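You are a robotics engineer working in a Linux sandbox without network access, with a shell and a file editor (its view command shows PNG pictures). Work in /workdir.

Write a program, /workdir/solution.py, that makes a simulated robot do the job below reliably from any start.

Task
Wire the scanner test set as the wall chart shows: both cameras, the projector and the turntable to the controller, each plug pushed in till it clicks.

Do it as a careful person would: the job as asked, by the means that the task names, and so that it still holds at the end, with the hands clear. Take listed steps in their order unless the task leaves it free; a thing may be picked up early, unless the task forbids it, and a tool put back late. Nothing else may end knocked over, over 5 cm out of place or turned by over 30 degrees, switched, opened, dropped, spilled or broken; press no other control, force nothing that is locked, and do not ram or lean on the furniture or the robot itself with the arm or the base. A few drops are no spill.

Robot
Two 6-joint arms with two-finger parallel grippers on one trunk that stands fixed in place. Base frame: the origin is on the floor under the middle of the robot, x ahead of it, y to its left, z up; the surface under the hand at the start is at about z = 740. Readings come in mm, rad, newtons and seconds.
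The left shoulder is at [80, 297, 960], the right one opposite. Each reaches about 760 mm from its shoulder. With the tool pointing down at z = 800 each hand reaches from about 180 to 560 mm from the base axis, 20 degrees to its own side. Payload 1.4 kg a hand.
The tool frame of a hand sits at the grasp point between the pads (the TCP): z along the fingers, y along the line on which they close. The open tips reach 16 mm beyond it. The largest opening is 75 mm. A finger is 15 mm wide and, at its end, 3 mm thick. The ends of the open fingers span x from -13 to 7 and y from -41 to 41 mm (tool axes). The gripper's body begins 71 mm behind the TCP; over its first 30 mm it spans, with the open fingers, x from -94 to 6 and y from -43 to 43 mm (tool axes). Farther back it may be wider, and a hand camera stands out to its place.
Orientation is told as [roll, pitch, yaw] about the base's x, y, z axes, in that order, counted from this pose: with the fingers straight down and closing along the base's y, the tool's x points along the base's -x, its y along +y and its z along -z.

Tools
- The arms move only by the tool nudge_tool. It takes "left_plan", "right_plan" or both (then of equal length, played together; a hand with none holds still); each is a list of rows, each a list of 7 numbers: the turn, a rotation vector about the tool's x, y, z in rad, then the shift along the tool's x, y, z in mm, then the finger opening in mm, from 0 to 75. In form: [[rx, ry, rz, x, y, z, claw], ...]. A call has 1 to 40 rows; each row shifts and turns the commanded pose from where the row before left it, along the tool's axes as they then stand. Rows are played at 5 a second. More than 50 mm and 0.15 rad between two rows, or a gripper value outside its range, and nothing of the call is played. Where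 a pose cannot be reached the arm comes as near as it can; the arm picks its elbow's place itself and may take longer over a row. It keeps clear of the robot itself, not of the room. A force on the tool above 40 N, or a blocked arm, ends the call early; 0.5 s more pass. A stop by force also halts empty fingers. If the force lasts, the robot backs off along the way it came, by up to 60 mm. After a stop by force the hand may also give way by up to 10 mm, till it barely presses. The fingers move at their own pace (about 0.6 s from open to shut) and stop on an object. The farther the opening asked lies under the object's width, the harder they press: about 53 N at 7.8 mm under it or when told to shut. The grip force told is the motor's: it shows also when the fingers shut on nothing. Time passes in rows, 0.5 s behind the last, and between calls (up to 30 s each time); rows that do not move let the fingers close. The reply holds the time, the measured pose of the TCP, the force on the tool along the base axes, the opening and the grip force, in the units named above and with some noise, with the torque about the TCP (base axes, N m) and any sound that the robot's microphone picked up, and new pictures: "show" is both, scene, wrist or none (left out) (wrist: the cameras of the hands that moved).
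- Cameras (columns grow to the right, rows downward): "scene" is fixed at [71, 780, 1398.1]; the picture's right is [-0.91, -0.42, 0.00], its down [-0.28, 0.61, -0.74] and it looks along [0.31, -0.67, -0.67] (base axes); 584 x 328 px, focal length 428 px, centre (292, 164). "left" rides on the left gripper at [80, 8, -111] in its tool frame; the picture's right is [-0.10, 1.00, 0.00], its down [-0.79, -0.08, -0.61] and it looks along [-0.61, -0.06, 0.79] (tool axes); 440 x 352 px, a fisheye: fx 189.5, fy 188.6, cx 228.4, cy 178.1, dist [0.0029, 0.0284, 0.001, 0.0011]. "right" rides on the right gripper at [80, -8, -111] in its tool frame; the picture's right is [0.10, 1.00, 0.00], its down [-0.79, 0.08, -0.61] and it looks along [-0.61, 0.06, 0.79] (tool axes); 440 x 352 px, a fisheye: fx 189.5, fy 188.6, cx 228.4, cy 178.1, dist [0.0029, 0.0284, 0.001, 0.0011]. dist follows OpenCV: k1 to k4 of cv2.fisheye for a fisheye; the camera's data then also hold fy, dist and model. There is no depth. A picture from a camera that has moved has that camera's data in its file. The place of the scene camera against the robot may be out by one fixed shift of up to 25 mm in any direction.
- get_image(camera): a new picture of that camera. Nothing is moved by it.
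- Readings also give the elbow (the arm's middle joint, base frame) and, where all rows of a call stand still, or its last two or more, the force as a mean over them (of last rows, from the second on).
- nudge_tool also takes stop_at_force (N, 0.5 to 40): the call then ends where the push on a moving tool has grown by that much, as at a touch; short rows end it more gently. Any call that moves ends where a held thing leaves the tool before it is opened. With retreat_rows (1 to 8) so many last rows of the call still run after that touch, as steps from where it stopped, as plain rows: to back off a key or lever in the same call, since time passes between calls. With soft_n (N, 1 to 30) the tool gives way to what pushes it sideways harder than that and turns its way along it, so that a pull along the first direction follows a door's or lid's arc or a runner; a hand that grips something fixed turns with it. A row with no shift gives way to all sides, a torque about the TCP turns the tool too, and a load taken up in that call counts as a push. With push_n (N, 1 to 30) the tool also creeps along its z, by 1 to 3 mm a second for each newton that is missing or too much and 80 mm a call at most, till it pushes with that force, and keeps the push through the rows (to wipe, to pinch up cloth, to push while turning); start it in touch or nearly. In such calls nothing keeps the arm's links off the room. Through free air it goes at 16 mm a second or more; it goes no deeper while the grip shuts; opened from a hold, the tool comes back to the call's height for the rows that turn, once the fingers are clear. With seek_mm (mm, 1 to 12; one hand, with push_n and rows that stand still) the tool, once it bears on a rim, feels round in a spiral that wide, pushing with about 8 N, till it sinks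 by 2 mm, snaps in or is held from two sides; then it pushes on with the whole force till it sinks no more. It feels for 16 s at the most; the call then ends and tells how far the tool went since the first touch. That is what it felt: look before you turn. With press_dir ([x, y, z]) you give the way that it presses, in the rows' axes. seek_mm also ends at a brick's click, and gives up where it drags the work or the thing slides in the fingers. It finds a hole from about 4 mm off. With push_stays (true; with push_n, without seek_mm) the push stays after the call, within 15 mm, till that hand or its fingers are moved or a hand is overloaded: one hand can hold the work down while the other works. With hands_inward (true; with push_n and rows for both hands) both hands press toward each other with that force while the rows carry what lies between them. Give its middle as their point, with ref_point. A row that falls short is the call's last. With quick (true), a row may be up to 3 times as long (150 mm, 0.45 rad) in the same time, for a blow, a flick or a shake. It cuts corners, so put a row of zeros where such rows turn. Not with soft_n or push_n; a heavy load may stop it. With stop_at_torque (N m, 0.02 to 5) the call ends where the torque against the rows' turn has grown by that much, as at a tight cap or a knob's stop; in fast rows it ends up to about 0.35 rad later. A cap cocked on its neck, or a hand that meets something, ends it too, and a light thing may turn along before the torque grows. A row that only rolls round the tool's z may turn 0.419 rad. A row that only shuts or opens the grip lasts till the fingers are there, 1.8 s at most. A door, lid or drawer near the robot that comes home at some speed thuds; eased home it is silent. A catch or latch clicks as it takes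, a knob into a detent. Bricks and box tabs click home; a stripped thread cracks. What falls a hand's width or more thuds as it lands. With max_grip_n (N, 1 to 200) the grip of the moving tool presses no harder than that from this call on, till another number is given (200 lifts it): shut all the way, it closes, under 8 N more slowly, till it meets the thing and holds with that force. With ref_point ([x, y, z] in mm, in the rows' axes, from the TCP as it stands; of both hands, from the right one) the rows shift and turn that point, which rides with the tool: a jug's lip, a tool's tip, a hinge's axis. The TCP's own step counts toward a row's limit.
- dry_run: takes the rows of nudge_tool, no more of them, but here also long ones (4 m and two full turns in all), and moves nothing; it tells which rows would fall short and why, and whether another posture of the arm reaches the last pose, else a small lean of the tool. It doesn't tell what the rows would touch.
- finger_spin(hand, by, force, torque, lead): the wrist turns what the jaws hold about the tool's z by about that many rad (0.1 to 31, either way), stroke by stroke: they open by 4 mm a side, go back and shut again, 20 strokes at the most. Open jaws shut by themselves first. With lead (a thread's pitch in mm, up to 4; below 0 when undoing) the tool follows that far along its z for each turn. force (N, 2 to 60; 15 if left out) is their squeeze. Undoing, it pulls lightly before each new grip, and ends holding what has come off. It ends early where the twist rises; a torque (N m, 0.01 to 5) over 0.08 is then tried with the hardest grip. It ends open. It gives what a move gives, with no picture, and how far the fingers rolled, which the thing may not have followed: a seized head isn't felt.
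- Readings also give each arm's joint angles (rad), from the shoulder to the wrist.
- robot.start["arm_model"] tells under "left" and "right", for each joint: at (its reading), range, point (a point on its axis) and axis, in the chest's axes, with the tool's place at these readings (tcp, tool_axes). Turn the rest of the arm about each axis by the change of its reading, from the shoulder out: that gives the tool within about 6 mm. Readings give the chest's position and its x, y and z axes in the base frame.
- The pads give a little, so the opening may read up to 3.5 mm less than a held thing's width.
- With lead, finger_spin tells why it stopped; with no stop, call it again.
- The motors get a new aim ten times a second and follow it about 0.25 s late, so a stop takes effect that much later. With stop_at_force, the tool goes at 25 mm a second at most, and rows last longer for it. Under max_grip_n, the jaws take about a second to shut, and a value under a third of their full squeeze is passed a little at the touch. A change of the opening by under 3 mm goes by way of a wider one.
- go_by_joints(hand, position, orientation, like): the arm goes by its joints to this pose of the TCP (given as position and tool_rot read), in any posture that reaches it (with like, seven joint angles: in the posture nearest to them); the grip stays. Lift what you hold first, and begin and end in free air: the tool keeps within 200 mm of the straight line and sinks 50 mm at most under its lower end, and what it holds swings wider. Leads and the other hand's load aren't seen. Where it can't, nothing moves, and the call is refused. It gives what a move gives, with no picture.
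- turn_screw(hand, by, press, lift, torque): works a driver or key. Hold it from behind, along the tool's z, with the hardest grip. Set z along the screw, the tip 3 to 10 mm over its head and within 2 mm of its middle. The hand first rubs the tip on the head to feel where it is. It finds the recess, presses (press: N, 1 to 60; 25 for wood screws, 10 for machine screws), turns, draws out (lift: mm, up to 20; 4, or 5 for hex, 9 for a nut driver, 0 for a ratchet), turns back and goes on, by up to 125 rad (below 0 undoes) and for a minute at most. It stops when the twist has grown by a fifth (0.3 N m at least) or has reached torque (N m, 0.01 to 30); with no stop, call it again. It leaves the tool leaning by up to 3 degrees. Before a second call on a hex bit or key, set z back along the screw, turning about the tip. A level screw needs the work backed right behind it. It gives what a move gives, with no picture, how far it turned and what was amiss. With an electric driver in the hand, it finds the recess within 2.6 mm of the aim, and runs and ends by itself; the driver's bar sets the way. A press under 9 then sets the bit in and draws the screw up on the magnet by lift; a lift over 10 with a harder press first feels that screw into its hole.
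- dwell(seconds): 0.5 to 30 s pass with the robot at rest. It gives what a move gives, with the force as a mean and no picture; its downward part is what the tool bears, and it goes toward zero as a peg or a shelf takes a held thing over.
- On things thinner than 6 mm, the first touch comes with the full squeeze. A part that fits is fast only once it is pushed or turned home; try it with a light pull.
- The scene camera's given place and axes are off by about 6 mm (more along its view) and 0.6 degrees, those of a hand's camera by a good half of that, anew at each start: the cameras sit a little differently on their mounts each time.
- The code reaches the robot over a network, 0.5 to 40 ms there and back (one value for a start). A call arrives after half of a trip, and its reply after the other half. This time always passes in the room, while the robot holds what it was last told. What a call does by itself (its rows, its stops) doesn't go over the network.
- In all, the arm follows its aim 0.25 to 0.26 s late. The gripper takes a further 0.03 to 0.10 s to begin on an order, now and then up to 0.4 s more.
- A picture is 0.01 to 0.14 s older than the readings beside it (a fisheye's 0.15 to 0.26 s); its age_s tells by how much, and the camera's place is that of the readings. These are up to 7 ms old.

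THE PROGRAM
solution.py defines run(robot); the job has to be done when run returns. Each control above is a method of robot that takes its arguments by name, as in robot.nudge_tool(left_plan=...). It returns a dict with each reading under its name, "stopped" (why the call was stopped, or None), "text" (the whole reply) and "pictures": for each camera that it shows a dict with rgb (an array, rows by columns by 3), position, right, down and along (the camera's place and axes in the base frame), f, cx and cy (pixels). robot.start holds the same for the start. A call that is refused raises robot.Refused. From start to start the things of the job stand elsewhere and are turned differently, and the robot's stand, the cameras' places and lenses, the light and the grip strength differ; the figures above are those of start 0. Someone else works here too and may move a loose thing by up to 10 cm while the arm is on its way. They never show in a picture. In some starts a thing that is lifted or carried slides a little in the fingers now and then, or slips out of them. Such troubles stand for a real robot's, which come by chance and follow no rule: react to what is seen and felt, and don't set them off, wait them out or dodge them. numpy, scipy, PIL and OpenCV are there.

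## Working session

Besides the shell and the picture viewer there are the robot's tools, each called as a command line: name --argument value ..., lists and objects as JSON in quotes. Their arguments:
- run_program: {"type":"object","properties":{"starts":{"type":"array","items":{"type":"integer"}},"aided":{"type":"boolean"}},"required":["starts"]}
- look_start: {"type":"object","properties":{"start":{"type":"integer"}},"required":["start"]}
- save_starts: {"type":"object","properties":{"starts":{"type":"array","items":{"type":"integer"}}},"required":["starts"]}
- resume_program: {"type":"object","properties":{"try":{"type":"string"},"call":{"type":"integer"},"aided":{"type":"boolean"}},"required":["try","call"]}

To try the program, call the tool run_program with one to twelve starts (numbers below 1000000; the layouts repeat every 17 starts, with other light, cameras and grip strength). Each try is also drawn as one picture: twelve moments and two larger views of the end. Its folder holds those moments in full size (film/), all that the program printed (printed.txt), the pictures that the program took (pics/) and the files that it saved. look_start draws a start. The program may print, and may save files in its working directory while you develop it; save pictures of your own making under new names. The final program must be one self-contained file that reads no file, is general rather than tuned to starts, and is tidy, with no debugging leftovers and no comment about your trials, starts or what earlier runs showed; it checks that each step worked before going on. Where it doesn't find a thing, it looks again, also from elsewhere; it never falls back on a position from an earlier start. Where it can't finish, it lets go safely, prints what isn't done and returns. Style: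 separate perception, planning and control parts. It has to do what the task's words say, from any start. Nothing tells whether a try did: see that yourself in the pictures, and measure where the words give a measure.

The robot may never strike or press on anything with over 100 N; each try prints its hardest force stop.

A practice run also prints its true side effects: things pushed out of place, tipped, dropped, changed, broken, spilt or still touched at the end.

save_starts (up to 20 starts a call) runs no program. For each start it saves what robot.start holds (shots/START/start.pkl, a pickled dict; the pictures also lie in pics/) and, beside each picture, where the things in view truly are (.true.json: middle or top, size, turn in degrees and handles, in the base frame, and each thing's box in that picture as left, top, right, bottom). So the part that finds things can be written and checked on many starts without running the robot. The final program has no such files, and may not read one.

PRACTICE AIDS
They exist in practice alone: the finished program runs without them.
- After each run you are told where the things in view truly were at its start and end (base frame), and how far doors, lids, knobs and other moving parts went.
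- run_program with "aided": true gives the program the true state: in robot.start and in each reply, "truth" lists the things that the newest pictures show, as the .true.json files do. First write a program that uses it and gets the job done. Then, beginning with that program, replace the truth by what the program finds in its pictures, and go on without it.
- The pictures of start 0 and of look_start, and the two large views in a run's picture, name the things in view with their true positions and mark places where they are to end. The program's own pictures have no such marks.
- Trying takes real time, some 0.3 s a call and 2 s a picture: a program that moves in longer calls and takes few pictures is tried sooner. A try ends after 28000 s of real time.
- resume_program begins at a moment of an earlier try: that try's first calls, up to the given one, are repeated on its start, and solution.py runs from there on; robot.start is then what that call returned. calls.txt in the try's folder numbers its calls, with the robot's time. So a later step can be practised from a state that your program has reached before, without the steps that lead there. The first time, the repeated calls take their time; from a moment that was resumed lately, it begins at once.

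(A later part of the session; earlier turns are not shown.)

run_program --starts '[39,48,49,50,52,54,57,60]' --aided true

```text
start 39: the program ran to its end; ended at 326 s after 302 calls; force stops 0; side effects: none; picture: runs/019_start39/film.png
truly, at the start (base frame, mm): green data lead middle [356.0, 149.0, 743.0]; green data plug middle [475.0, -22.0, 748.0], turned -85.0 degrees; green data plug middle [447.0, 309.0, 748.0], turned -85.0 degrees; grey trigger lead middle [374.0, 66.0, 744.0]; grey trigger plug middle [462.0, 34.0, 748.0], turned -63.0 degrees; grey trigger plug middle [401.0, 155.0, 748.0], turned -63.0 degrees; red drive lead middle [387.0, -193.0, 744.0]; red drive plug middle [441.0, -118.0, 748.0], turned -83.0 degrees; red drive plug middle [459.0, -253.0, 748.0], turned -83.0 degrees; green data lead middle [289.0, -188.0, 743.0]; green data plug middle [391.0, -25.0, 748.0], turned -91.0 degrees; green data plug middle [383.0, -356.0, 748.0], turned -91.0 degrees; small turntable middle [574.0, -237.0, 787.0], turned -83.0 degrees; fringe projector middle [554.0, 197.0, 795.0], turned -89.0 degrees; scan controller middle [579.0, -30.0, 784.0], turned -90.0 degrees; black camera middle [561.0, -379.0, 795.0], turned -90.0 degrees
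truly, at the end (base frame, mm): green data lead middle [398.0, 168.0, 758.0]; green data plug middle [509.0, -2.0, 780.0], turned -90.0 degrees; green data plug middle [502.0, 324.0, 780.0], turned -81.0 degrees; grey trigger lead middle [432.0, 122.0, 775.0]; grey trigger plug middle [507.0, 54.0, 780.0], turned -91.0 degrees; grey trigger plug middle [481.0, 196.0, 780.0], turned -89.0 degrees; red drive lead middle [442.0, -183.0, 775.0]; red drive plug middle [507.0, -114.0, 780.0], turned -90.0 degrees; red drive plug middle [502.0, -246.0, 780.0], turned -83.0 degrees; green data lead middle [400.0, -217.0, 758.0]; green data plug middle [509.0, -58.0, 780.0], turned -90.0 degrees; green data plug middle [490.0, -379.0, 780.0], turned -89.0 degrees; black camera middle [561.0, -379.0, 795.0], turned -90.0 degrees; red camera middle [571.0, 334.0, 795.0], turned -81.0 degrees; small turntable middle [574.0, -237.0, 787.0], turned -83.0 degrees; fringe projector middle [554.0, 197.0, 795.0], turned -89.0 degrees
All eight plugs are home.

start 48: the program ran to its end; ended at 353 s after 332 calls; force stops 0; side effects: none; picture: runs/019_start48/film.png
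truly, at the start (base frame, mm): green data lead middle [256.0, 202.0, 741.0]; green data plug middle [324.0, 23.0, 748.0], turned -99.0 degrees; green data plug middle [381.0, 349.0, 748.0], turned -100.0 degrees; grey trigger lead middle [367.0, 150.0, 744.0]; grey trigger plug middle [450.0, 106.0, 748.0], turned -71.0 degrees; grey trigger plug middle [406.0, 235.0, 748.0], turned -71.0 degrees; red drive lead middle [343.0, -152.0, 744.0]; red drive plug middle [389.0, -71.0, 748.0], turned -77.0 degrees; red drive plug middle [420.0, -204.0, 748.0], turned -77.0 degrees; green data lead middle [326.0, -133.0, 743.0]; green data plug middle [457.0, 9.0, 748.0], turned -103.0 degrees; green data plug middle [386.0, -316.0, 748.0], turned -102.0 degrees; fringe projector middle [574.0, 223.0, 795.0], turned -92.0 degrees; scan controller middle [569.0, 23.0, 784.0], turned -85.0 degrees; small turntable middle [572.0, -186.0, 787.0], turned -92.0 degrees; red camera middle [579.0, 381.0, 795.0], turned -90.0 degrees
truly, at the end (base frame, mm): green data lead middle [411.0, 211.0, 758.0]; green data plug middle [496.0, 44.0, 780.0], turned -85.0 degrees; green data plug middle [508.0, 382.0, 780.0], turned -91.0 degrees; grey trigger lead middle [431.0, 162.0, 775.0]; grey trigger plug middle [489.0, 100.0, 780.0], turned -85.0 degrees; grey trigger plug middle [501.0, 225.0, 780.0], turned -92.0 degrees; red drive lead middle [435.0, -126.0, 773.0]; red drive plug middle [504.0, -67.0, 780.0], turned -86.0 degrees; red drive plug middle [500.0, -184.0, 780.0], turned -91.0 degrees; green data lead middle [407.0, -181.0, 758.0]; green data plug middle [501.0, -11.0, 780.0], turned -85.0 degrees; green data plug middle [509.0, -341.0, 780.0], turned -89.0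 degrees; red camera middle [579.0, 381.0, 795.0], turned -90.0 degrees; black camera middle [579.0, -340.0, 795.0], turned -90.0 degrees; fringe projector middle [574.0, 223.0, 795.0], turned -92.0 degrees; small turntable middle [572.0, -186.0, 787.0], turned -92.0 degrees
All eight plugs are home.

start 49: the program ran to its end; ended at 336 s after 324 calls; force stops 0; side effects: none; picture: runs/019_start49/film.png
truly, at the start (base frame, mm): green data lead middle [297.0, 220.0, 743.0]; green data plug middle [396.0, 55.0, 748.0], turned -90.0 degrees; green data plug middle [394.0, 387.0, 748.0], turned -90.0 degrees; grey trigger lead middle [330.0, 240.0, 744.0]; grey trigger plug middle [373.0, 157.0, 748.0], turned -106.0 degrees; grey trigger plug middle [411.0, 288.0, 748.0], turned -106.0 degrees; red drive lead middle [304.0, -148.0, 744.0]; red drive plug middle [351.0, -67.0, 748.0], turned -77.0 degrees; red drive plug middle [381.0, -200.0, 748.0], turned -77.0 degrees; green data lead middle [268.0, -145.0, 743.0]; green data plug middle [414.0, -18.0, 748.0], turned -108.0 degrees; green data plug middle [309.0, -333.0, 748.0], turned -108.0 degrees; fringe projector middle [515.0, 235.0, 795.0], turned -89.0 degrees; small turntable middle [503.0, -175.0, 787.0], turned -90.0 degrees; scan controller middle [521.0, 24.0, 784.0], turned -92.0 degrees; red camera middle [522.0, 364.0, 795.0], turned -90.0 degrees
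truly, at the end (base frame, mm): green data lead middle [347.0, 210.0, 758.0]; green data plug middle [452.0, 54.0, 780.0], turned -91.0 degrees; green data plug middle [451.0, 364.0, 780.0], turned -90.0 degrees; grey trigger lead middle [381.0, 171.0, 773.0]; grey trigger plug middle [451.0, 110.0, 780.0], turned -91.0 degrees; grey trigger plug middle [442.0, 234.0, 780.0], turned -89.0 degrees; red drive lead middle [373.0, -114.0, 774.0]; red drive plug middle [447.0, -58.0, 780.0], turned -92.0 degrees; red drive plug middle [431.0, -176.0, 780.0], turned -90.0 degrees; green data lead middle [362.0, -171.0, 758.0]; green data plug middle [450.0, -2.0, 780.0], turned -91.0 degrees; green data plug middle [458.0, -340.0, 780.0], turned -90.0 degrees; red camera middle [522.0, 364.0, 795.0], turned -90.0 degrees; black camera middle [529.0, -340.0, 795.0], turned -90.0 degrees; fringe projector middle [515.0, 235.0, 795.0], turned -89.0 degrees; small turntable middle [503.0, -175.0, 787.0], turned -90.0 degrees
All eight plugs are home.

start 50: the program ran to its end; ended at 323 s after 298 calls; force stops 2, the hardest at 40 N; side effects: none; picture: runs/019_start50/film.png
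truly, at the start (base frame, mm): green data lead middle [269.0, 87.0, 743.0]; green data plug middle [378.0, -73.0, 748.0], turned -86.0 degrees; green data plug middle [356.0, 259.0, 748.0], turned -86.0 degrees; grey trigger lead middle [394.0, 127.0, 744.0]; grey trigger plug middle [464.0, 66.0, 748.0], turned -84.0 degrees; grey trigger plug middle [450.0, 202.0, 748.0], turned -84.0 degrees; red drive lead middle [340.0, -239.0, 744.0]; red drive plug middle [413.0, -182.0, 748.0], turned -99.0 degrees; red drive plug middle [392.0, -316.0, 748.0], turned -99.0 degrees; green data lead middle [322.0, -289.0, 743.0]; green data plug middle [424.0, -125.0, 748.0], turned -91.0 degrees; green data plug middle [417.0, -457.0, 748.0], turned -91.0 degrees; small turntable middle [578.0, -302.0, 787.0], turned -90.0 degrees; fringe projector middle [566.0, 133.0, 795.0], turned -87.0 degrees; scan controller middle [572.0, -84.0, 784.0], turned -90.0 degrees; black camera middle [572.0, -442.0, 795.0], turned -90.0 degrees
truly, at the end (base frame, mm): green data lead middle [398.0, 96.0, 758.0]; green data plug middle [503.0, -55.0, 780.0], turned -90.0 degrees; green data plug middle [503.0, 261.0, 780.0], turned -80.0 degrees; grey trigger lead middle [432.0, 62.0, 774.0]; grey trigger plug middle [502.0, 0.0, 780.0], turned -90.0 degrees; grey trigger plug middle [494.0, 128.0, 780.0], turned -87.0 degrees; red drive lead middle [439.0, -235.0, 776.0]; red drive plug middle [500.0, -167.0, 780.0], turned -91.0 degrees; red drive plug middle [505.0, -303.0, 780.0], turned -90.0 degrees; green data lead middle [407.0, -277.0, 758.0]; green data plug middle [502.0, -111.0, 780.0], turned -91.0 degrees; green data plug middle [502.0, -443.0, 780.0], turned -90.0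 degrees; black camera middle [573.0, -442.0, 795.0], turned -90.0 degrees; small turntable middle [578.0, -302.0, 787.0], turned -89.0 degrees; red camera middle [573.0, 273.0, 795.0], turned -80.0 degrees; fringe projector middle [566.0, 133.0, 795.0], turned -87.0 degrees
All eight plugs are home.

start 52: the program ran to its end; ended at 337 s after 312 calls; force stops 0; side effects: none; picture: runs/019_start52/film.png
truly, at the start (base frame, mm): green data lead middle [308.0, 272.0, 743.0]; green data plug middle [402.0, 104.0, 748.0], turned -91.0 degrees; green data plug middle [410.0, 436.0, 748.0], turned -91.0 degrees; grey trigger lead middle [365.0, 215.0, 744.0]; grey trigger plug middle [450.0, 176.0, 748.0], turned -67.0 degrees; grey trigger plug middle [397.0, 302.0, 748.0], turned -67.0 degrees; red drive lead middle [368.0, -68.0, 744.0]; red drive plug middle [448.0, -21.0, 748.0], turned -107.0 degrees; red drive plug middle [408.0, -151.0, 748.0], turned -107.0 degrees; green data lead middle [281.0, -128.0, 743.0]; green data plug middle [336.0, 56.0, 748.0], turned -76.0 degrees; green data plug middle [416.0, -266.0, 748.0], turned -76.0 degrees; fringe projector middle [558.0, 291.0, 795.0], turned -91.0 degrees; small turntable middle [563.0, -126.0, 787.0], turned -89.0 degrees; scan controller middle [568.0, 73.0, 784.0], turned -86.0 degrees; black camera middle [561.0, -249.0, 795.0], turned -93.0 degrees
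truly, at the end (base frame, mm): green data lead middle [399.0, 261.0, 758.0]; green data plug middle [496.0, 96.0, 780.0], turned -86.0 degrees; green data plug middle [486.0, 431.0, 780.0], turned -92.0 degrees; grey trigger lead middle [426.0, 219.0, 775.0]; grey trigger plug middle [490.0, 151.0, 780.0], turned -86.0 degrees; grey trigger plug middle [486.0, 291.0, 780.0], turned -90.0 degrees; red drive lead middle [429.0, -73.0, 773.0]; red drive plug middle [502.0, -16.0, 780.0], turned -87.0 degrees; red drive plug middle [491.0, -127.0, 780.0], turned -88.0 degrees; green data lead middle [382.0, -103.0, 758.0]; green data plug middle [500.0, 40.0, 780.0], turned -86.0 degrees; green data plug middle [490.0, -246.0, 780.0], turned -92.0 degrees; red camera middle [557.0, 429.0, 795.0], turned -92.0 degrees; fringe projector middle [558.0, 291.0, 795.0], turned -91.0 degrees; black camera middle [561.0, -249.0, 795.0], turned -93.0 degrees; camera lens middle [390.0, -665.0, 765.0], turned -90.0 degrees
All eight plugs are home.

start 54: the program ran to its end; ended at 364 s after 350 calls; force stops 0; side effects: none; picture: runs/019_start54/film.png
truly, at the start (base frame, mm): green data lead middle [280.0, 108.0, 743.0]; green data plug middle [404.0, -40.0, 748.0], turned -81.0 degrees; green data plug middle [352.0, 288.0, 748.0], turned -81.0 degrees; grey trigger lead middle [297.0, 57.0, 744.0]; grey trigger plug middle [377.0, 9.0, 748.0], turned -73.0 degrees; grey trigger plug middle [340.0, 141.0, 748.0], turned -73.0 degrees; red drive lead middle [345.0, -250.0, 744.0]; red drive plug middle [418.0, -192.0, 748.0], turned -98.0 degrees; red drive plug middle [398.0, -326.0, 748.0], turned -98.0 degrees; green data lead middle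 [266.0, -307.0, 743.0]; green data plug middle [328.0, -125.0, 748.0], turned -78.0 degrees; green data plug middle [397.0, -450.0, 748.0], turned -78.0 degrees; small turntable middle [513.0, -295.0, 787.0], turned -94.0 degrees; scan controller middle [529.0, -80.0, 784.0], turned -90.0 degrees; fringe projector middle [513.0, 147.0, 795.0], turned -82.0 degrees; black camera middle [510.0, -436.0, 795.0], turned -97.0 degrees
truly, at the end (base frame, mm): green data lead middle [348.0, 95.0, 759.0]; green data plug middle [458.0, -52.0, 780.0], turned -90.0 degrees; green data plug middle [448.0, 269.0, 780.0], turned -73.0 degrees; grey trigger lead middle [384.0, 64.0, 773.0]; grey trigger plug middle [456.0, 3.0, 780.0], turned -89.0 degrees; grey trigger plug middle [441.0, 136.0, 780.0], turned -82.0 degrees; red drive lead middle [383.0, -223.0, 774.0]; red drive plug middle [456.0, -164.0, 780.0], turned -91.0 degrees; red drive plug middle [441.0, -290.0, 780.0], turned -94.0 degrees; green data lead middle [363.0, -276.0, 757.0]; green data plug middle [458.0, -109.0, 780.0], turned -89.0 degrees; green data plug middle [460.0, -443.0, 780.0], turned -91.0 degrees; small turntable middle [513.0, -295.0, 787.0], turned -94.0 degrees; red camera middle [516.0, 290.0, 795.0], turned -73.0 degrees; black camera middle [530.0, -444.0, 795.0], turned -91.0 degrees; fringe projector middle [513.0, 147.0, 795.0], turned -82.0 degrees
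All eight plugs are home.

start 57: the program ran to its end; ended at 317 s after 298 calls; force stops 0; side effects: none; picture: runs/019_start57/film.png
truly, at the start (base frame, mm): green data lead middle [307.0, 162.0, 743.0]; green data plug middle [432.0, 15.0, 748.0], turned -80.0 degrees; green data plug middle [375.0, 342.0, 748.0], turned -80.0 degrees; grey trigger lead middle [378.0, 152.0, 744.0]; grey trigger plug middle [432.0, 76.0, 748.0], turned -98.0 degrees; grey trigger plug middle [450.0, 211.0, 748.0], turned -98.0 degrees; red drive lead middle [349.0, -159.0, 745.0]; red drive plug middle [411.0, -89.0, 748.0], turned -89.0 degrees; red drive plug middle [413.0, -226.0, 748.0], turned -88.0 degrees; green data lead middle [344.0, -201.0, 743.0]; green data plug middle [446.0, -38.0, 748.0], turned -91.0 degrees; green data plug middle [437.0, -370.0, 748.0], turned -91.0 degrees; fringe projector middle [559.0, 174.0, 795.0], turned -94.0 degrees; small turntable middle [563.0, -251.0, 787.0], turned -102.0 degrees; scan controller middle [565.0, -24.0, 784.0], turned -89.0 degrees; red camera middle [579.0, 330.0, 795.0], turned -90.0 degrees
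truly, at the end (base frame, mm): green data lead middle [403.0, 165.0, 758.0]; green data plug middle [493.0, 3.0, 780.0], turned -89.0 degrees; green data plug middle [509.0, 329.0, 780.0], turned -89.0 degrees; grey trigger lead middle [422.0, 119.0, 774.0]; grey trigger plug middle [490.0, 58.0, 780.0], turned -88.0 degrees; grey trigger plug middle [486.0, 179.0, 780.0], turned -93.0 degrees; red drive lead middle [427.0, -168.0, 774.0]; red drive plug middle [494.0, -109.0, 780.0], turned -90.0 degrees; red drive plug middle [492.0, -237.0, 780.0], turned -101.0 degrees; green data lead middle [406.0, -229.0, 758.0]; green data plug middle [495.0, -54.0, 780.0], turned -88.0 degrees; green data plug middle [498.0, -394.0, 780.0], turned -84.0 degrees; black camera middle [569.0, -387.0, 795.0], turned -85.0 degrees; red camera middle [579.0, 330.0, 795.0], turned -90.0 degrees; small turntable middle [563.0, -251.0, 787.0], turned -101.0 degrees; fringe projector middle [559.0, 174.0, 795.0], turned -94.0 degrees
All eight plugs are home.

start 60: the program ran to its end; ended at 356 s after 337 calls; force stops 0; side effects: none; picture: runs/019_start60/film.png
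truly, at the start (base frame, mm): green data lead middle [272.0, 231.0, 743.0]; green data plug middle [346.0, 53.0, 748.0], turned -98.0 degrees; green data plug middle [392.0, 381.0, 748.0], turned -98.0 degrees; grey trigger lead middle [302.0, 191.0, 744.0]; grey trigger plug middle [359.0, 118.0, 748.0], turned -95.0 degrees; grey trigger plug middle [371.0, 253.0, 748.0], turned -95.0 degrees; red drive lead middle [318.0, -134.0, 744.0]; red drive plug middle [392.0, -78.0, 748.0], turned -100.0 degrees; red drive plug middle [368.0, -212.0, 748.0], turned -100.0 degrees; green data lead middle [231.0, -145.0, 743.0]; green data plug middle [346.0, 10.0, 748.0], turned -96.0 degrees; green data plug middle [311.0, -320.0, 748.0], turned -96.0 degrees; fringe projector middle [516.0, 234.0, 795.0], turned -81.0 degrees; scan controller middle [518.0, 15.0, 784.0], turned -95.0 degrees; small turntable middle [506.0, -205.0, 787.0], turned -89.0 degrees; red camera middle [511.0, 374.0, 795.0], turned -91.0 degrees
truly, at the end (base frame, mm): green data lead middle [346.0, 215.0, 758.0]; green data plug middle [450.0, 49.0, 780.0], turned -95.0 degrees; green data plug middle [441.0, 375.0, 780.0], turned -91.0 degrees; grey trigger lead middle [380.0, 160.0, 773.0]; grey trigger plug middle [452.0, 104.0, 780.0], turned -93.0 degrees; grey trigger plug middle [444.0, 222.0, 780.0], turned -81.0 degrees; red drive lead middle [376.0, -133.0, 776.0]; red drive plug middle [439.0, -63.0, 780.0], turned -94.0 degrees; red drive plug middle [434.0, -206.0, 780.0], turned -89.0 degrees; green data lead middle [352.0, -165.0, 758.0]; green data plug middle [445.0, -7.0, 780.0], turned -94.0 degrees; green data plug middle [454.0, -326.0, 780.0], turned -89.0 degrees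; red camera middle [511.0, 374.0, 795.0], turned -91.0 degrees; black camera middle [525.0, -325.0, 795.0], turned -89.0 degrees; fringe projector middle [516.0, 234.0, 795.0], turned -81.0 degrees; small turntable middle [506.0, -205.0, 787.0], turned -89.0 degrees
green plug for CAM A on the controller: it slid in the fingers
All eight plugs are home.
```

```bash
cd /workdir && cat src/10_geometry.py src/15_chain.py src/20_models.py src/30_view.py
```

```text
import collections
import contextlib
import itertools

import cv2
import numpy as np
from scipy.optimize import least_squares, linear_sum_assignment
from scipy.sparse import coo_matrix
from scipy.sparse.csgraph import dijkstra
from scipy.spatial.transform import Rotation


# ============================================================================
# Geometry. Poses are 4 x 4 matrices in mm; a twist is [shift (3), turn (3)].
# ============================================================================

def pose(shift=(0, 0, 0), turn=(0, 0, 0)):
    """Pose, or stack of poses, from shifts and rotation vectors."""
    shift, turn = np.broadcast_arrays(np.asarray(shift, float), np.asarray(turn, float))
    out = np.zeros(shift.shape[:-1] + (4, 4))
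    out[..., :3, :3] = Rotation.from_rotvec(turn.copy()).as_matrix()
    out[..., :3, 3] = shift
    out[..., 3, 3] = 1
    return out


def pose_from_axes(origin, axes):
    u, _, v = np.linalg.svd(np.transpose(axes))
    out = pose(origin)
    out[:3, :3] = u @ v
    return out


inverse = np.linalg.inv


def carry(frame, points):
    """Points given in `frame`, in the axes that `frame` itself is given in."""
    return np.asarray(points) @ frame[:3, :3].T + frame[:3, 3]


def turn_of(frame):
    return Rotation.from_matrix(frame[:3, :3]).as_rotvec()


def yaw_of(frame):
    return np.arctan2(frame[1, 0], frame[0, 0])


def moved(frame, twist):
    """`frame` shifted and turned about its own origin, along the outer axes."""
    twist = np.asarray(twist, float)
    out = pose(turn=twist[..., 3:]) @ frame
    out[..., :3, 3] = frame[:3, 3] + twist[..., :3]
    return out


def twist_between(start, end):
    return np.r_[end[:3, 3] - start[:3, 3], turn_of(end @ inverse(start))]


def distance(frame, other):
    return np.linalg.norm(frame[..., :3, 3] - other[..., :3, 3], axis=-1)


def unit(vectors):
    return vectors / (np.linalg.norm(vectors, axis=-1, keepdims=True) + 1e-12)


def span(half, step):
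    return np.arange(-round(half / step), round(half / step) + 1) * step


def twist_grid(x=(0,), y=(0,), z=(0,), roll=(0,), pitch=(0,), yaw=(0,)):
    """Every combination of the given shifts (mm) and turns (degrees)."""
    grid = np.stack(np.meshgrid(x, y, z, roll, pitch, yaw), -1).reshape(-1, 6).astype(float)
    grid[:, 3:] = np.radians(grid[:, 3:])
    return grid


class Chain:
    """Kinematics of one arm, as its motors read it."""

    def __init__(self, model, chest):
        self.used = np.linalg.norm(model["axis"], axis=1) > 0.5
        self.zero = np.array(model["at"])[self.used]
        self.limits = np.array(model["range"])[self.used]
        self.points = (np.array(model["point"]) + chest)[self.used]
        self.axes = unit(np.array(model["axis"])[self.used])
        self.tool = pose_from_axes(np.add(model["tcp"], chest), model["tool_axes"])

    def forward(self, joints):
        return self.forward_with_jacobian(joints)[0]

    def forward_with_jacobian(self, joints):
        steps = pose(self.points, self.axes * (joints - self.zero)[:, None]) @ pose(-self.points)
        links = np.array(list(itertools.accumulate(steps, np.matmul)))
        axes = np.einsum("nij,nj->ni", links[:, :3, :3], self.axes)
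        points = np.einsum("nij,nj->ni", links[:, :3, :3], self.points) + links[:, :3, 3]
        tool = links[-1] @ self.tool
        return tool, np.c_[np.cross(axes, tool[:3, 3] - points), axes].T

    def solve(self, goal, joints):
        for _ in range(40):
            tool, jacobian = self.forward_with_jacobian(joints)
            step = np.linalg.lstsq(jacobian, twist_between(tool, goal), rcond=None)[0]
            joints = joints + step / max(1, abs(step).max() / 0.3)
            if abs(step).max() < 1e-5:
                break
        return joints

    def margin(self, joints):
        return min((joints - self.limits[:, 0]).min(), (self.limits[:, 1] - joints).min())


# ============================================================================
# The test set: shapes, colours and the wiring of the wall chart.
# A device's frame lies at the foot of its front face, x pointing into it.
# A plug's frame lies in the middle of its body, x pointing along its nose.
# ============================================================================

BENCH_Z = 740.0
WALL_RGB = (174, 168, 166)
BENCH_RGB = (150, 121, 88)
SHADED_BENCH_RGB = (118, 96, 70)
PLATE_RGB = (40, 34, 26)
SOCKET_Z = 40.0
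FRAME_HALF, FRAME_BAND = (15.3, 14.35), 3.0
DEVICE_HEIGHT, DEVICE_DEPTH, DEVICE_ROUNDING, FOOT_ROUNDING = 80.0, 108.0, 3.0, 1.0
FRAME_RGB = {"green": (72, 98, 36), "grey": (104, 98, 96), "red": (122, 42, 32)}


class Edges:
    """Sample points on a body's edges, with the colour step expected across them."""

    def __init__(self):
        self.rows = []

    def _add(self, start, end, count, *details):
        along = unit(np.subtract(end, start))
        self.rows += [np.hstack([point, along, *details]) for point in np.linspace(start, end, count)]

    def add_edge(self, start, end, count, face, other, rounding, step=(0, 0, 0), weight=1.0):
        """A rounded edge between the faces with these two normals."""
        self._add(start, end, count, face, other, unit(np.r_[step, 0, 0, 0]), rounding, 0, weight)

    def add_band(self, start, end, count, outward, width, colours, weight=1.0):
        """A painted stripe; `colours` are those inside it, on it and outside it."""
        steps = unit(np.diff(colours, axis=0).ravel())
        self._add(start, end, count, outward, outward, steps, 0, width, weight)

    def close(self):
        rows = np.array(self.rows)
        self.point, self.along, self.face, self.other = np.split(rows[:, :12], 4, axis=1)
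        self.steps = rows[:, 12:18].reshape(-1, 2, 3)
        self.rounding, self.band, self.weight = rows[:, 18:].T
        return self

    def seen_from(self, eye):
        """Where the rounded edges appear from `eye`: points, outward directions, visibility."""
        corner = self.face + self.other
        axis = self.point - self.rounding[:, None] * corner
        sight = eye - axis
        front = (sight * self.face).sum(1) > 0, (sight * self.other).sum(1) > 0
        outline = front[0] ^ front[1]
        outward = unit(np.cross(self.along, sight))
        outward *= np.sign((outward * corner).sum(1))[:, None]
        outward = np.where(outline[:, None], outward, unit(corner))
        painted = self.rounding == 0
        return axis + self.rounding[:, None] * outward, outward, painted | outline


class Device:
    def __init__(self, name, width, rgb, sockets, foot=0.0):
        self.name, self.width, self.rgb, self.sockets, self.foot = name, width, rgb, sockets, foot
        self.box = np.array([[0, -width / 2, 0], [DEVICE_DEPTH, width / 2, DEVICE_HEIGHT]])
        self.edges = self._edges()
        self.patches = self._patches()

    def socket(self, label):
        return pose((0, self.sockets[label][0], SOCKET_Z))

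    def _edges(self):
        edges, half = Edges(), self.width / 2
        edges.add_edge((0, 5 - half, self.foot), (0, half - 5, self.foot), int(half / 1.5), (-1, 0, 0),
                       (0, 0, -1), FOOT_ROUNDING, np.subtract(BENCH_RGB, self.rgb), weight=0.6)
        for side in (-1, 1):
            edges.add_edge((0, side * half, 5), (0, side * half, DEVICE_HEIGHT - 6), 22, (-1, 0, 0),
                           (0, side, 0), DEVICE_ROUNDING, weight=0.6)
        a, b = FRAME_HALF
        for y, colour in self.sockets.values():
            middle, colours = np.array([0, y, SOCKET_Z]), (PLATE_RGB, FRAME_RGB[colour], self.rgb)
            for side in (-1, 1):
                edges.add_band(middle + (0, side * a, 3 - b), middle + (0, side * a, b - 3), 9,
                               (0, side, 0), FRAME_BAND, colours, weight=2)
                edges.add_band(middle + (0, 3 - a, side * b), middle + (0, a - 3, side * b), 11,
                               (0, 0, side), FRAME_BAND, colours, weight=2)
        return edges.close()

    def _patches(self):
        """Points on and around the front face, with their colours, for coarse searches."""
        half, patches = self.width / 2, []
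        for y in np.linspace(4 - half, half - 4, int(half / 6)):
            patches += [(0, y, z, *self.rgb) for z in (6, 18, 76)]
            patches += [(-12, y, 0, *SHADED_BENCH_RGB)]
        patches += [(0, y, z, *self.rgb) for y in (4 - half, half - 4) for z in (28, 40, 52, 64)]
        for y, colour in self.sockets.values():
            blurred = np.average([FRAME_RGB[colour], PLATE_RGB, self.rgb], axis=0, weights=(4, 1, 1))
            for a, b in itertools.product((-1, -.5, 0, .5, 1), repeat=2):
                if max(abs(a), abs(b)) == 1:
                    patches += [(0, y + 15.3 * a, SOCKET_Z + 14.3 * b, *blurred),
                                (0, y + 9.5 * a, SOCKET_Z + 8.5 * b, *PLATE_RGB),
                                (0, y + 21 * a, SOCKET_Z + 19 * b, *self.rgb)]
        return np.array(patches, float)


DEVICES = {device.name: device for device in (
    Device("red camera", 85, (104, 37, 26), {"CAM A": (0, "green")}, 1.4),
    Device("projector", 110, (45, 60, 96), {"LIGHT": (0, "grey")}, 1.35),
    Device("controller", 240, (142, 131, 113), {"LIGHT": (84, "grey"), "CAM A": (28, "green"),
                                                "CAM B": (-28, "green"), "DRIVE": (-84, "red")}, 2.85),
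    Device("turntable", 110, (73, 66, 63), {"DRIVE": (0, "red")}, 0.9),
    Device("black camera", 85, (38, 33, 26), {"CAM B": (0, "green")}, 1.5))}

PLUG_HALF = np.array([16.0, 9.0, 8.0])
PLUG_ROUNDING = 1.0
BOOT_END = -31.0


class PlugType:
    def __init__(self, colour, rgb, nose):
        self.colour, self.rgb, self.nose = colour, rgb, nose
        self.tip = pose((PLUG_HALF[0] + nose, 0, 0))
        self.box = np.array([(BOOT_END, -11, -10), (PLUG_HALF[0] + nose, 11, 10)])
        self.edges = self._edges()

    def _edges(self):
        edges, axes = Edges(), np.eye(3)
        for along in range(3):
            reach = axes[along] * (PLUG_HALF[along] - 2.5)
            for a, b in itertools.product((-1, 1), repeat=2):
                face, other = a * axes[along - 1], b * axes[along - 2]
                middle = (face + other) * PLUG_HALF
                edges.add_edge(middle - reach, middle + reach, int(PLUG_HALF[along]) + 2, face, other,
                               PLUG_ROUNDING)
        return edges.close()


PLUG_TYPES = {kind.colour: kind for kind in (
    PlugType("green", (82, 124, 50), 12.0),
    PlugType("grey", (128, 123, 121), 8.0),
    PlugType("red", (152, 48, 42), 9.0))}

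# The wall chart: each lead's label and colour, and the device that it joins to the controller.
WIRING = (("LIGHT", "grey", "projector"), ("DRIVE", "red", "turntable"),
          ("CAM A", "green", "red camera"), ("CAM B", "green", "black camera"))


# ============================================================================
# Perception
# ============================================================================

LENS_RADIUS = 208           # px; the fisheye's picture is black beyond it
FINGER_TIP = (4.0, 14.5)    # tool x and z of the finger corner that the camera sees
UNSEEN_COST = 0.15
WORST_COST = 0.25


def colour_features(rgb):
    """Two colour ratios and a little brightness, so that shade changes them only slightly."""
    logs = np.log(np.asarray(rgb, np.float32) + 25)
    ratios = 0.5 * np.tanh(2 * (logs[..., ::2] - logs[..., 1:2]))
    return np.concatenate([ratios, 0.35 * logs.mean(-1, keepdims=True)], -1)


def sample(image, pixels, method=cv2.INTER_LINEAR):
    flat = pixels.reshape(-1, 2).astype(np.float32)
    padded = np.zeros((len(flat) // 512 + 1, 512, 2), np.float32)
    padded.reshape(-1, 2)[:len(flat)] = flat
    values = cv2.remap(image, padded, None, method).reshape(padded.size // 2, -1)[:len(flat)]
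    return values.reshape(pixels.shape[:-1] + image.shape[2:])


def disc(radius):
    return cv2.getStructuringElement(cv2.MORPH_ELLIPSE, (2 * radius + 1,) * 2)


class Lens:
    def __init__(self, picture):
        self.focal = np.array([picture["f"], picture["fy"]])
        self.centre = np.array([picture["cx"], picture["cy"]])
        self.dist = [float(k) for k in picture["dist"]]
        rows, columns = np.indices(picture["rgb"].shape[:2])
        self.lit = np.hypot(columns - self.centre[0], rows - self.centre[1]) < LENS_RADIUS

    def project(self, points):
        radius = np.hypot(points[..., 0], points[..., 1]) + 1e-9
        angle = np.minimum(np.arctan2(radius, points[..., 2]), 1.7)
        a2, (k1, k2, k3, k4) = angle * angle, self.dist
        scale = angle * (1 + a2 * (k1 + a2 * (k2 + a2 * (k3 + a2 * k4)))) / radius
        return points[..., :2] * scale[..., None] * self.focal + self.centre


def gripper_outline(rgb, lens):
    """Mask of the dark gripper against the bare wall, and the pixels of its two tips."""
    grey = cv2.GaussianBlur(rgb.astype(np.float32).mean(2), (0, 0), 0.6)
    level = np.percentile(grey[lens.lit], [5, 60]).mean()
    fine = cv2.resize(np.where(lens.lit, grey, 255), None, fx=4, fy=4, interpolation=cv2.INTER_CUBIC)
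    dark = cv2.morphologyEx((fine < level).astype(np.uint8), cv2.MORPH_OPEN, disc(7))
    _, labels, stats, _ = cv2.connectedComponentsWithStats(dark)
    gripper = labels == 1 + stats[1:, cv2.CC_STAT_AREA].argmax()
    pixels = (np.argwhere(gripper)[:, ::-1] - 1.5) / 4
    ends = pixels[pixels[:, 1] < pixels[:, 1].min() + 16]
    first = ends[:, 0] < (ends[:, 0].min() + ends[:, 0].max()) / 2
    tips = [end[end[:, 1] < end[:, 1].min() + 2].mean(0) for end in (ends[first], ends[~first])]
    return gripper[2::4, 2::4], np.array(tips)


def behind_box(eye, points, frame, box):
    """Which points are hidden from `eye` by a box (two corners in `frame`)."""
    local = inverse(frame)
    eye = carry(local, eye)
    hits = (box[:, None, :] - eye) / (carry(local, points) - eye + 1e-9)
    near, far = hits.min(0).max(1), hits.max(0).min(1)
    return (near < far) & (near < 1) & (far > 0)


class View:
    """A hand camera's picture, with the best estimate of the camera's pose."""

    def __init__(self, rgb, lens, camera, gripper_mask):
        self.lens, self.camera = lens, camera
        self.placed = False     # whether the devices in the picture confirm that pose
        hidden = cv2.dilate(gripper_mask.astype(np.uint8), disc(3)) > 0
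        self.clear = (lens.lit & ~hidden).astype(np.float32)
        self.rgb = rgb.astype(np.float32)
        self.rgb *= BENCH_RGB / self._bench_colour()
        self.features = colour_features(cv2.GaussianBlur(self.rgb, (0, 0), 0.7))

    def _bench_colour(self):
        """The wooden bench top serves as the reference for brightness and colour cast."""
        colours = cv2.blur(self.rgb, (3, 3))[self.clear > 0]
        red, blue = colour_features(colours)[:, :2].T
        wood = (red > 0.03) & (red < 0.33) & (blue < -0.14) & (blue > -0.4) & (colours[:, 1] > 50)
        return np.median(colours[wood], axis=0) if wood.sum() > 500 else np.float32(BENCH_RGB)

    def pixels(self, points):
        return self.lens.project(carry(inverse(self.camera), points))

    def _projections(self, points, in_camera):
        points = np.float32(points)
        for chunk in np.array_split(np.float32(in_camera), len(in_camera) // 1000 + 1):
            yield self.lens.project(points @ chunk[:, :3, :3].transpose(0, 2, 1) + chunk[:, None, :3, 3])

    def costs(self, patches, in_camera):
        """How badly coloured points match the picture, for each of many poses in the camera's axes."""
        wanted, out = colour_features(patches[:, 3:]), []
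        for pixels in self._projections(patches[:, :3], in_camera):
            miss = np.minimum(np.linalg.norm(sample(self.features, pixels) - wanted, axis=-1), WORST_COST)
            out.append(UNSEEN_COST + ((miss - UNSEEN_COST) * sample(self.clear, pixels)).mean(1))
        return np.concatenate(out)

    def likeness(self, rgb):
        """Image that is 1 where the picture has this colour, -1 where it has another, 0 where it is blind."""
        wanted, bench = colour_features([rgb, BENCH_RGB])[:, :2]
        miss = np.linalg.norm(self.features[..., :2] - wanted, axis=-1) / np.linalg.norm(bench - wanted)
        bright = np.clip(5 * self.rgb.mean(-1) / np.mean(rgb) - 1.2, 0, 1)
        return np.float32((2 * np.clip(1.5 - 2 * miss, 0, 1) * bright - 1) * self.clear)

    def mean_at(self, image, points, frames):
        """An image's mean over the points of a body, for each of many poses of the body."""
        return np.concatenate([sample(image, pixels).mean(1)
                               for pixels in self._projections(points, inverse(self.camera) @ frames)])

    def match_edges(self, edges, frame, reach, blockers=()):
        """Looks for a body's edges within `reach` pixels of where they are expected."""
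        eye = self.camera[:3, 3]
        local, outward, visible = edges.seen_from(carry(inverse(frame), eye))
        points = carry(frame, local)
        pixels = self.pixels(points)
        tangent = self.pixels(carry(frame, local + 0.1 * edges.along)) - pixels
        normal = unit(tangent[:, ::-1] * (-1, 1))
        scale = ((self.pixels(carry(frame, local + 0.1 * outward)) - pixels) * normal).sum(1) * 10
        normal *= np.sign(scale)[:, None]
        visible = visible & (abs(scale) > 0.3) & (sample(self.clear, pixels) > 0.99)
        for blocker in blockers:
            visible &= ~behind_box(eye, points, *blocker)
        index = np.flatnonzero(visible)
        pixels, normal, scale = pixels[index], normal[index], abs(scale[index])
        steps, beside = edges.steps[index], unit(tangent[index])[:, None, None]

        offsets = span(reach + 0.5, 0.25)
        flanks = (edges.band[index] * scale)[:, None] * (-0.5, 0.5)
        lines = pixels[:, None, None] + (flanks[..., None] + offsets)[..., None] * normal[:, None, None]
        profile = sum(sample(self.rgb, lines + k * beside, cv2.INTER_CUBIC) for k in (-1, 0, 1)) / 3
        slope, offsets = profile[:, :, 4:] - profile[:, :, :-4], offsets[2:-2]
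        strength = np.where(steps.any((1, 2))[:, None], np.einsum("nfsc,nfc->ns", slope, steps),
                            np.linalg.norm(slope[:, 0], axis=2))
        rows = np.arange(len(index))
        peak = (strength * (1 - 0.3 * (offsets / reach) ** 2)).argmax(1)
        top = strength[rows, peak]
        crest = np.maximum(strength - 0.6 * top[:, None], 0) * (abs(offsets - offsets[peak, None]) < 1.3)
        shift = (crest * offsets).sum(1) / (crest.sum(1) + 1e-9)
        found = (top > 4) & (peak > 0) & (peak < len(offsets) - 1)
        return Matches(index[found], local[index][found], normal[found],
                       ((pixels * normal).sum(1) + shift)[found], top[found], scale[found], len(index))


class Matches:
    """Edge points of one body and the picture lines (normal . pixel = level) they were found on."""

    def __init__(self, index, local, normal, level, strength, scale, sought):
        self.index, self.local, self.normal, self.level = index, local, normal, level
        self.strength, self.scale, self.sought = strength, scale, sought

    def linearise(self, view, frame):
        """Misses in pixels, and their change with a twist of the body and of the camera."""
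        points = carry(frame, self.local)
        level = (view.pixels(points) * self.normal).sum(1)
        slope = np.stack([(view.pixels(points + step) * self.normal).sum(1) - level
                          for step in np.eye(3) * 0.01], 1) * 100
        body = np.c_[slope, np.cross(points - frame[:3, 3], slope)]
        camera = -np.c_[slope, np.cross(points - view.camera[:3, 3], slope)]
        return self.level - level, body, camera
```

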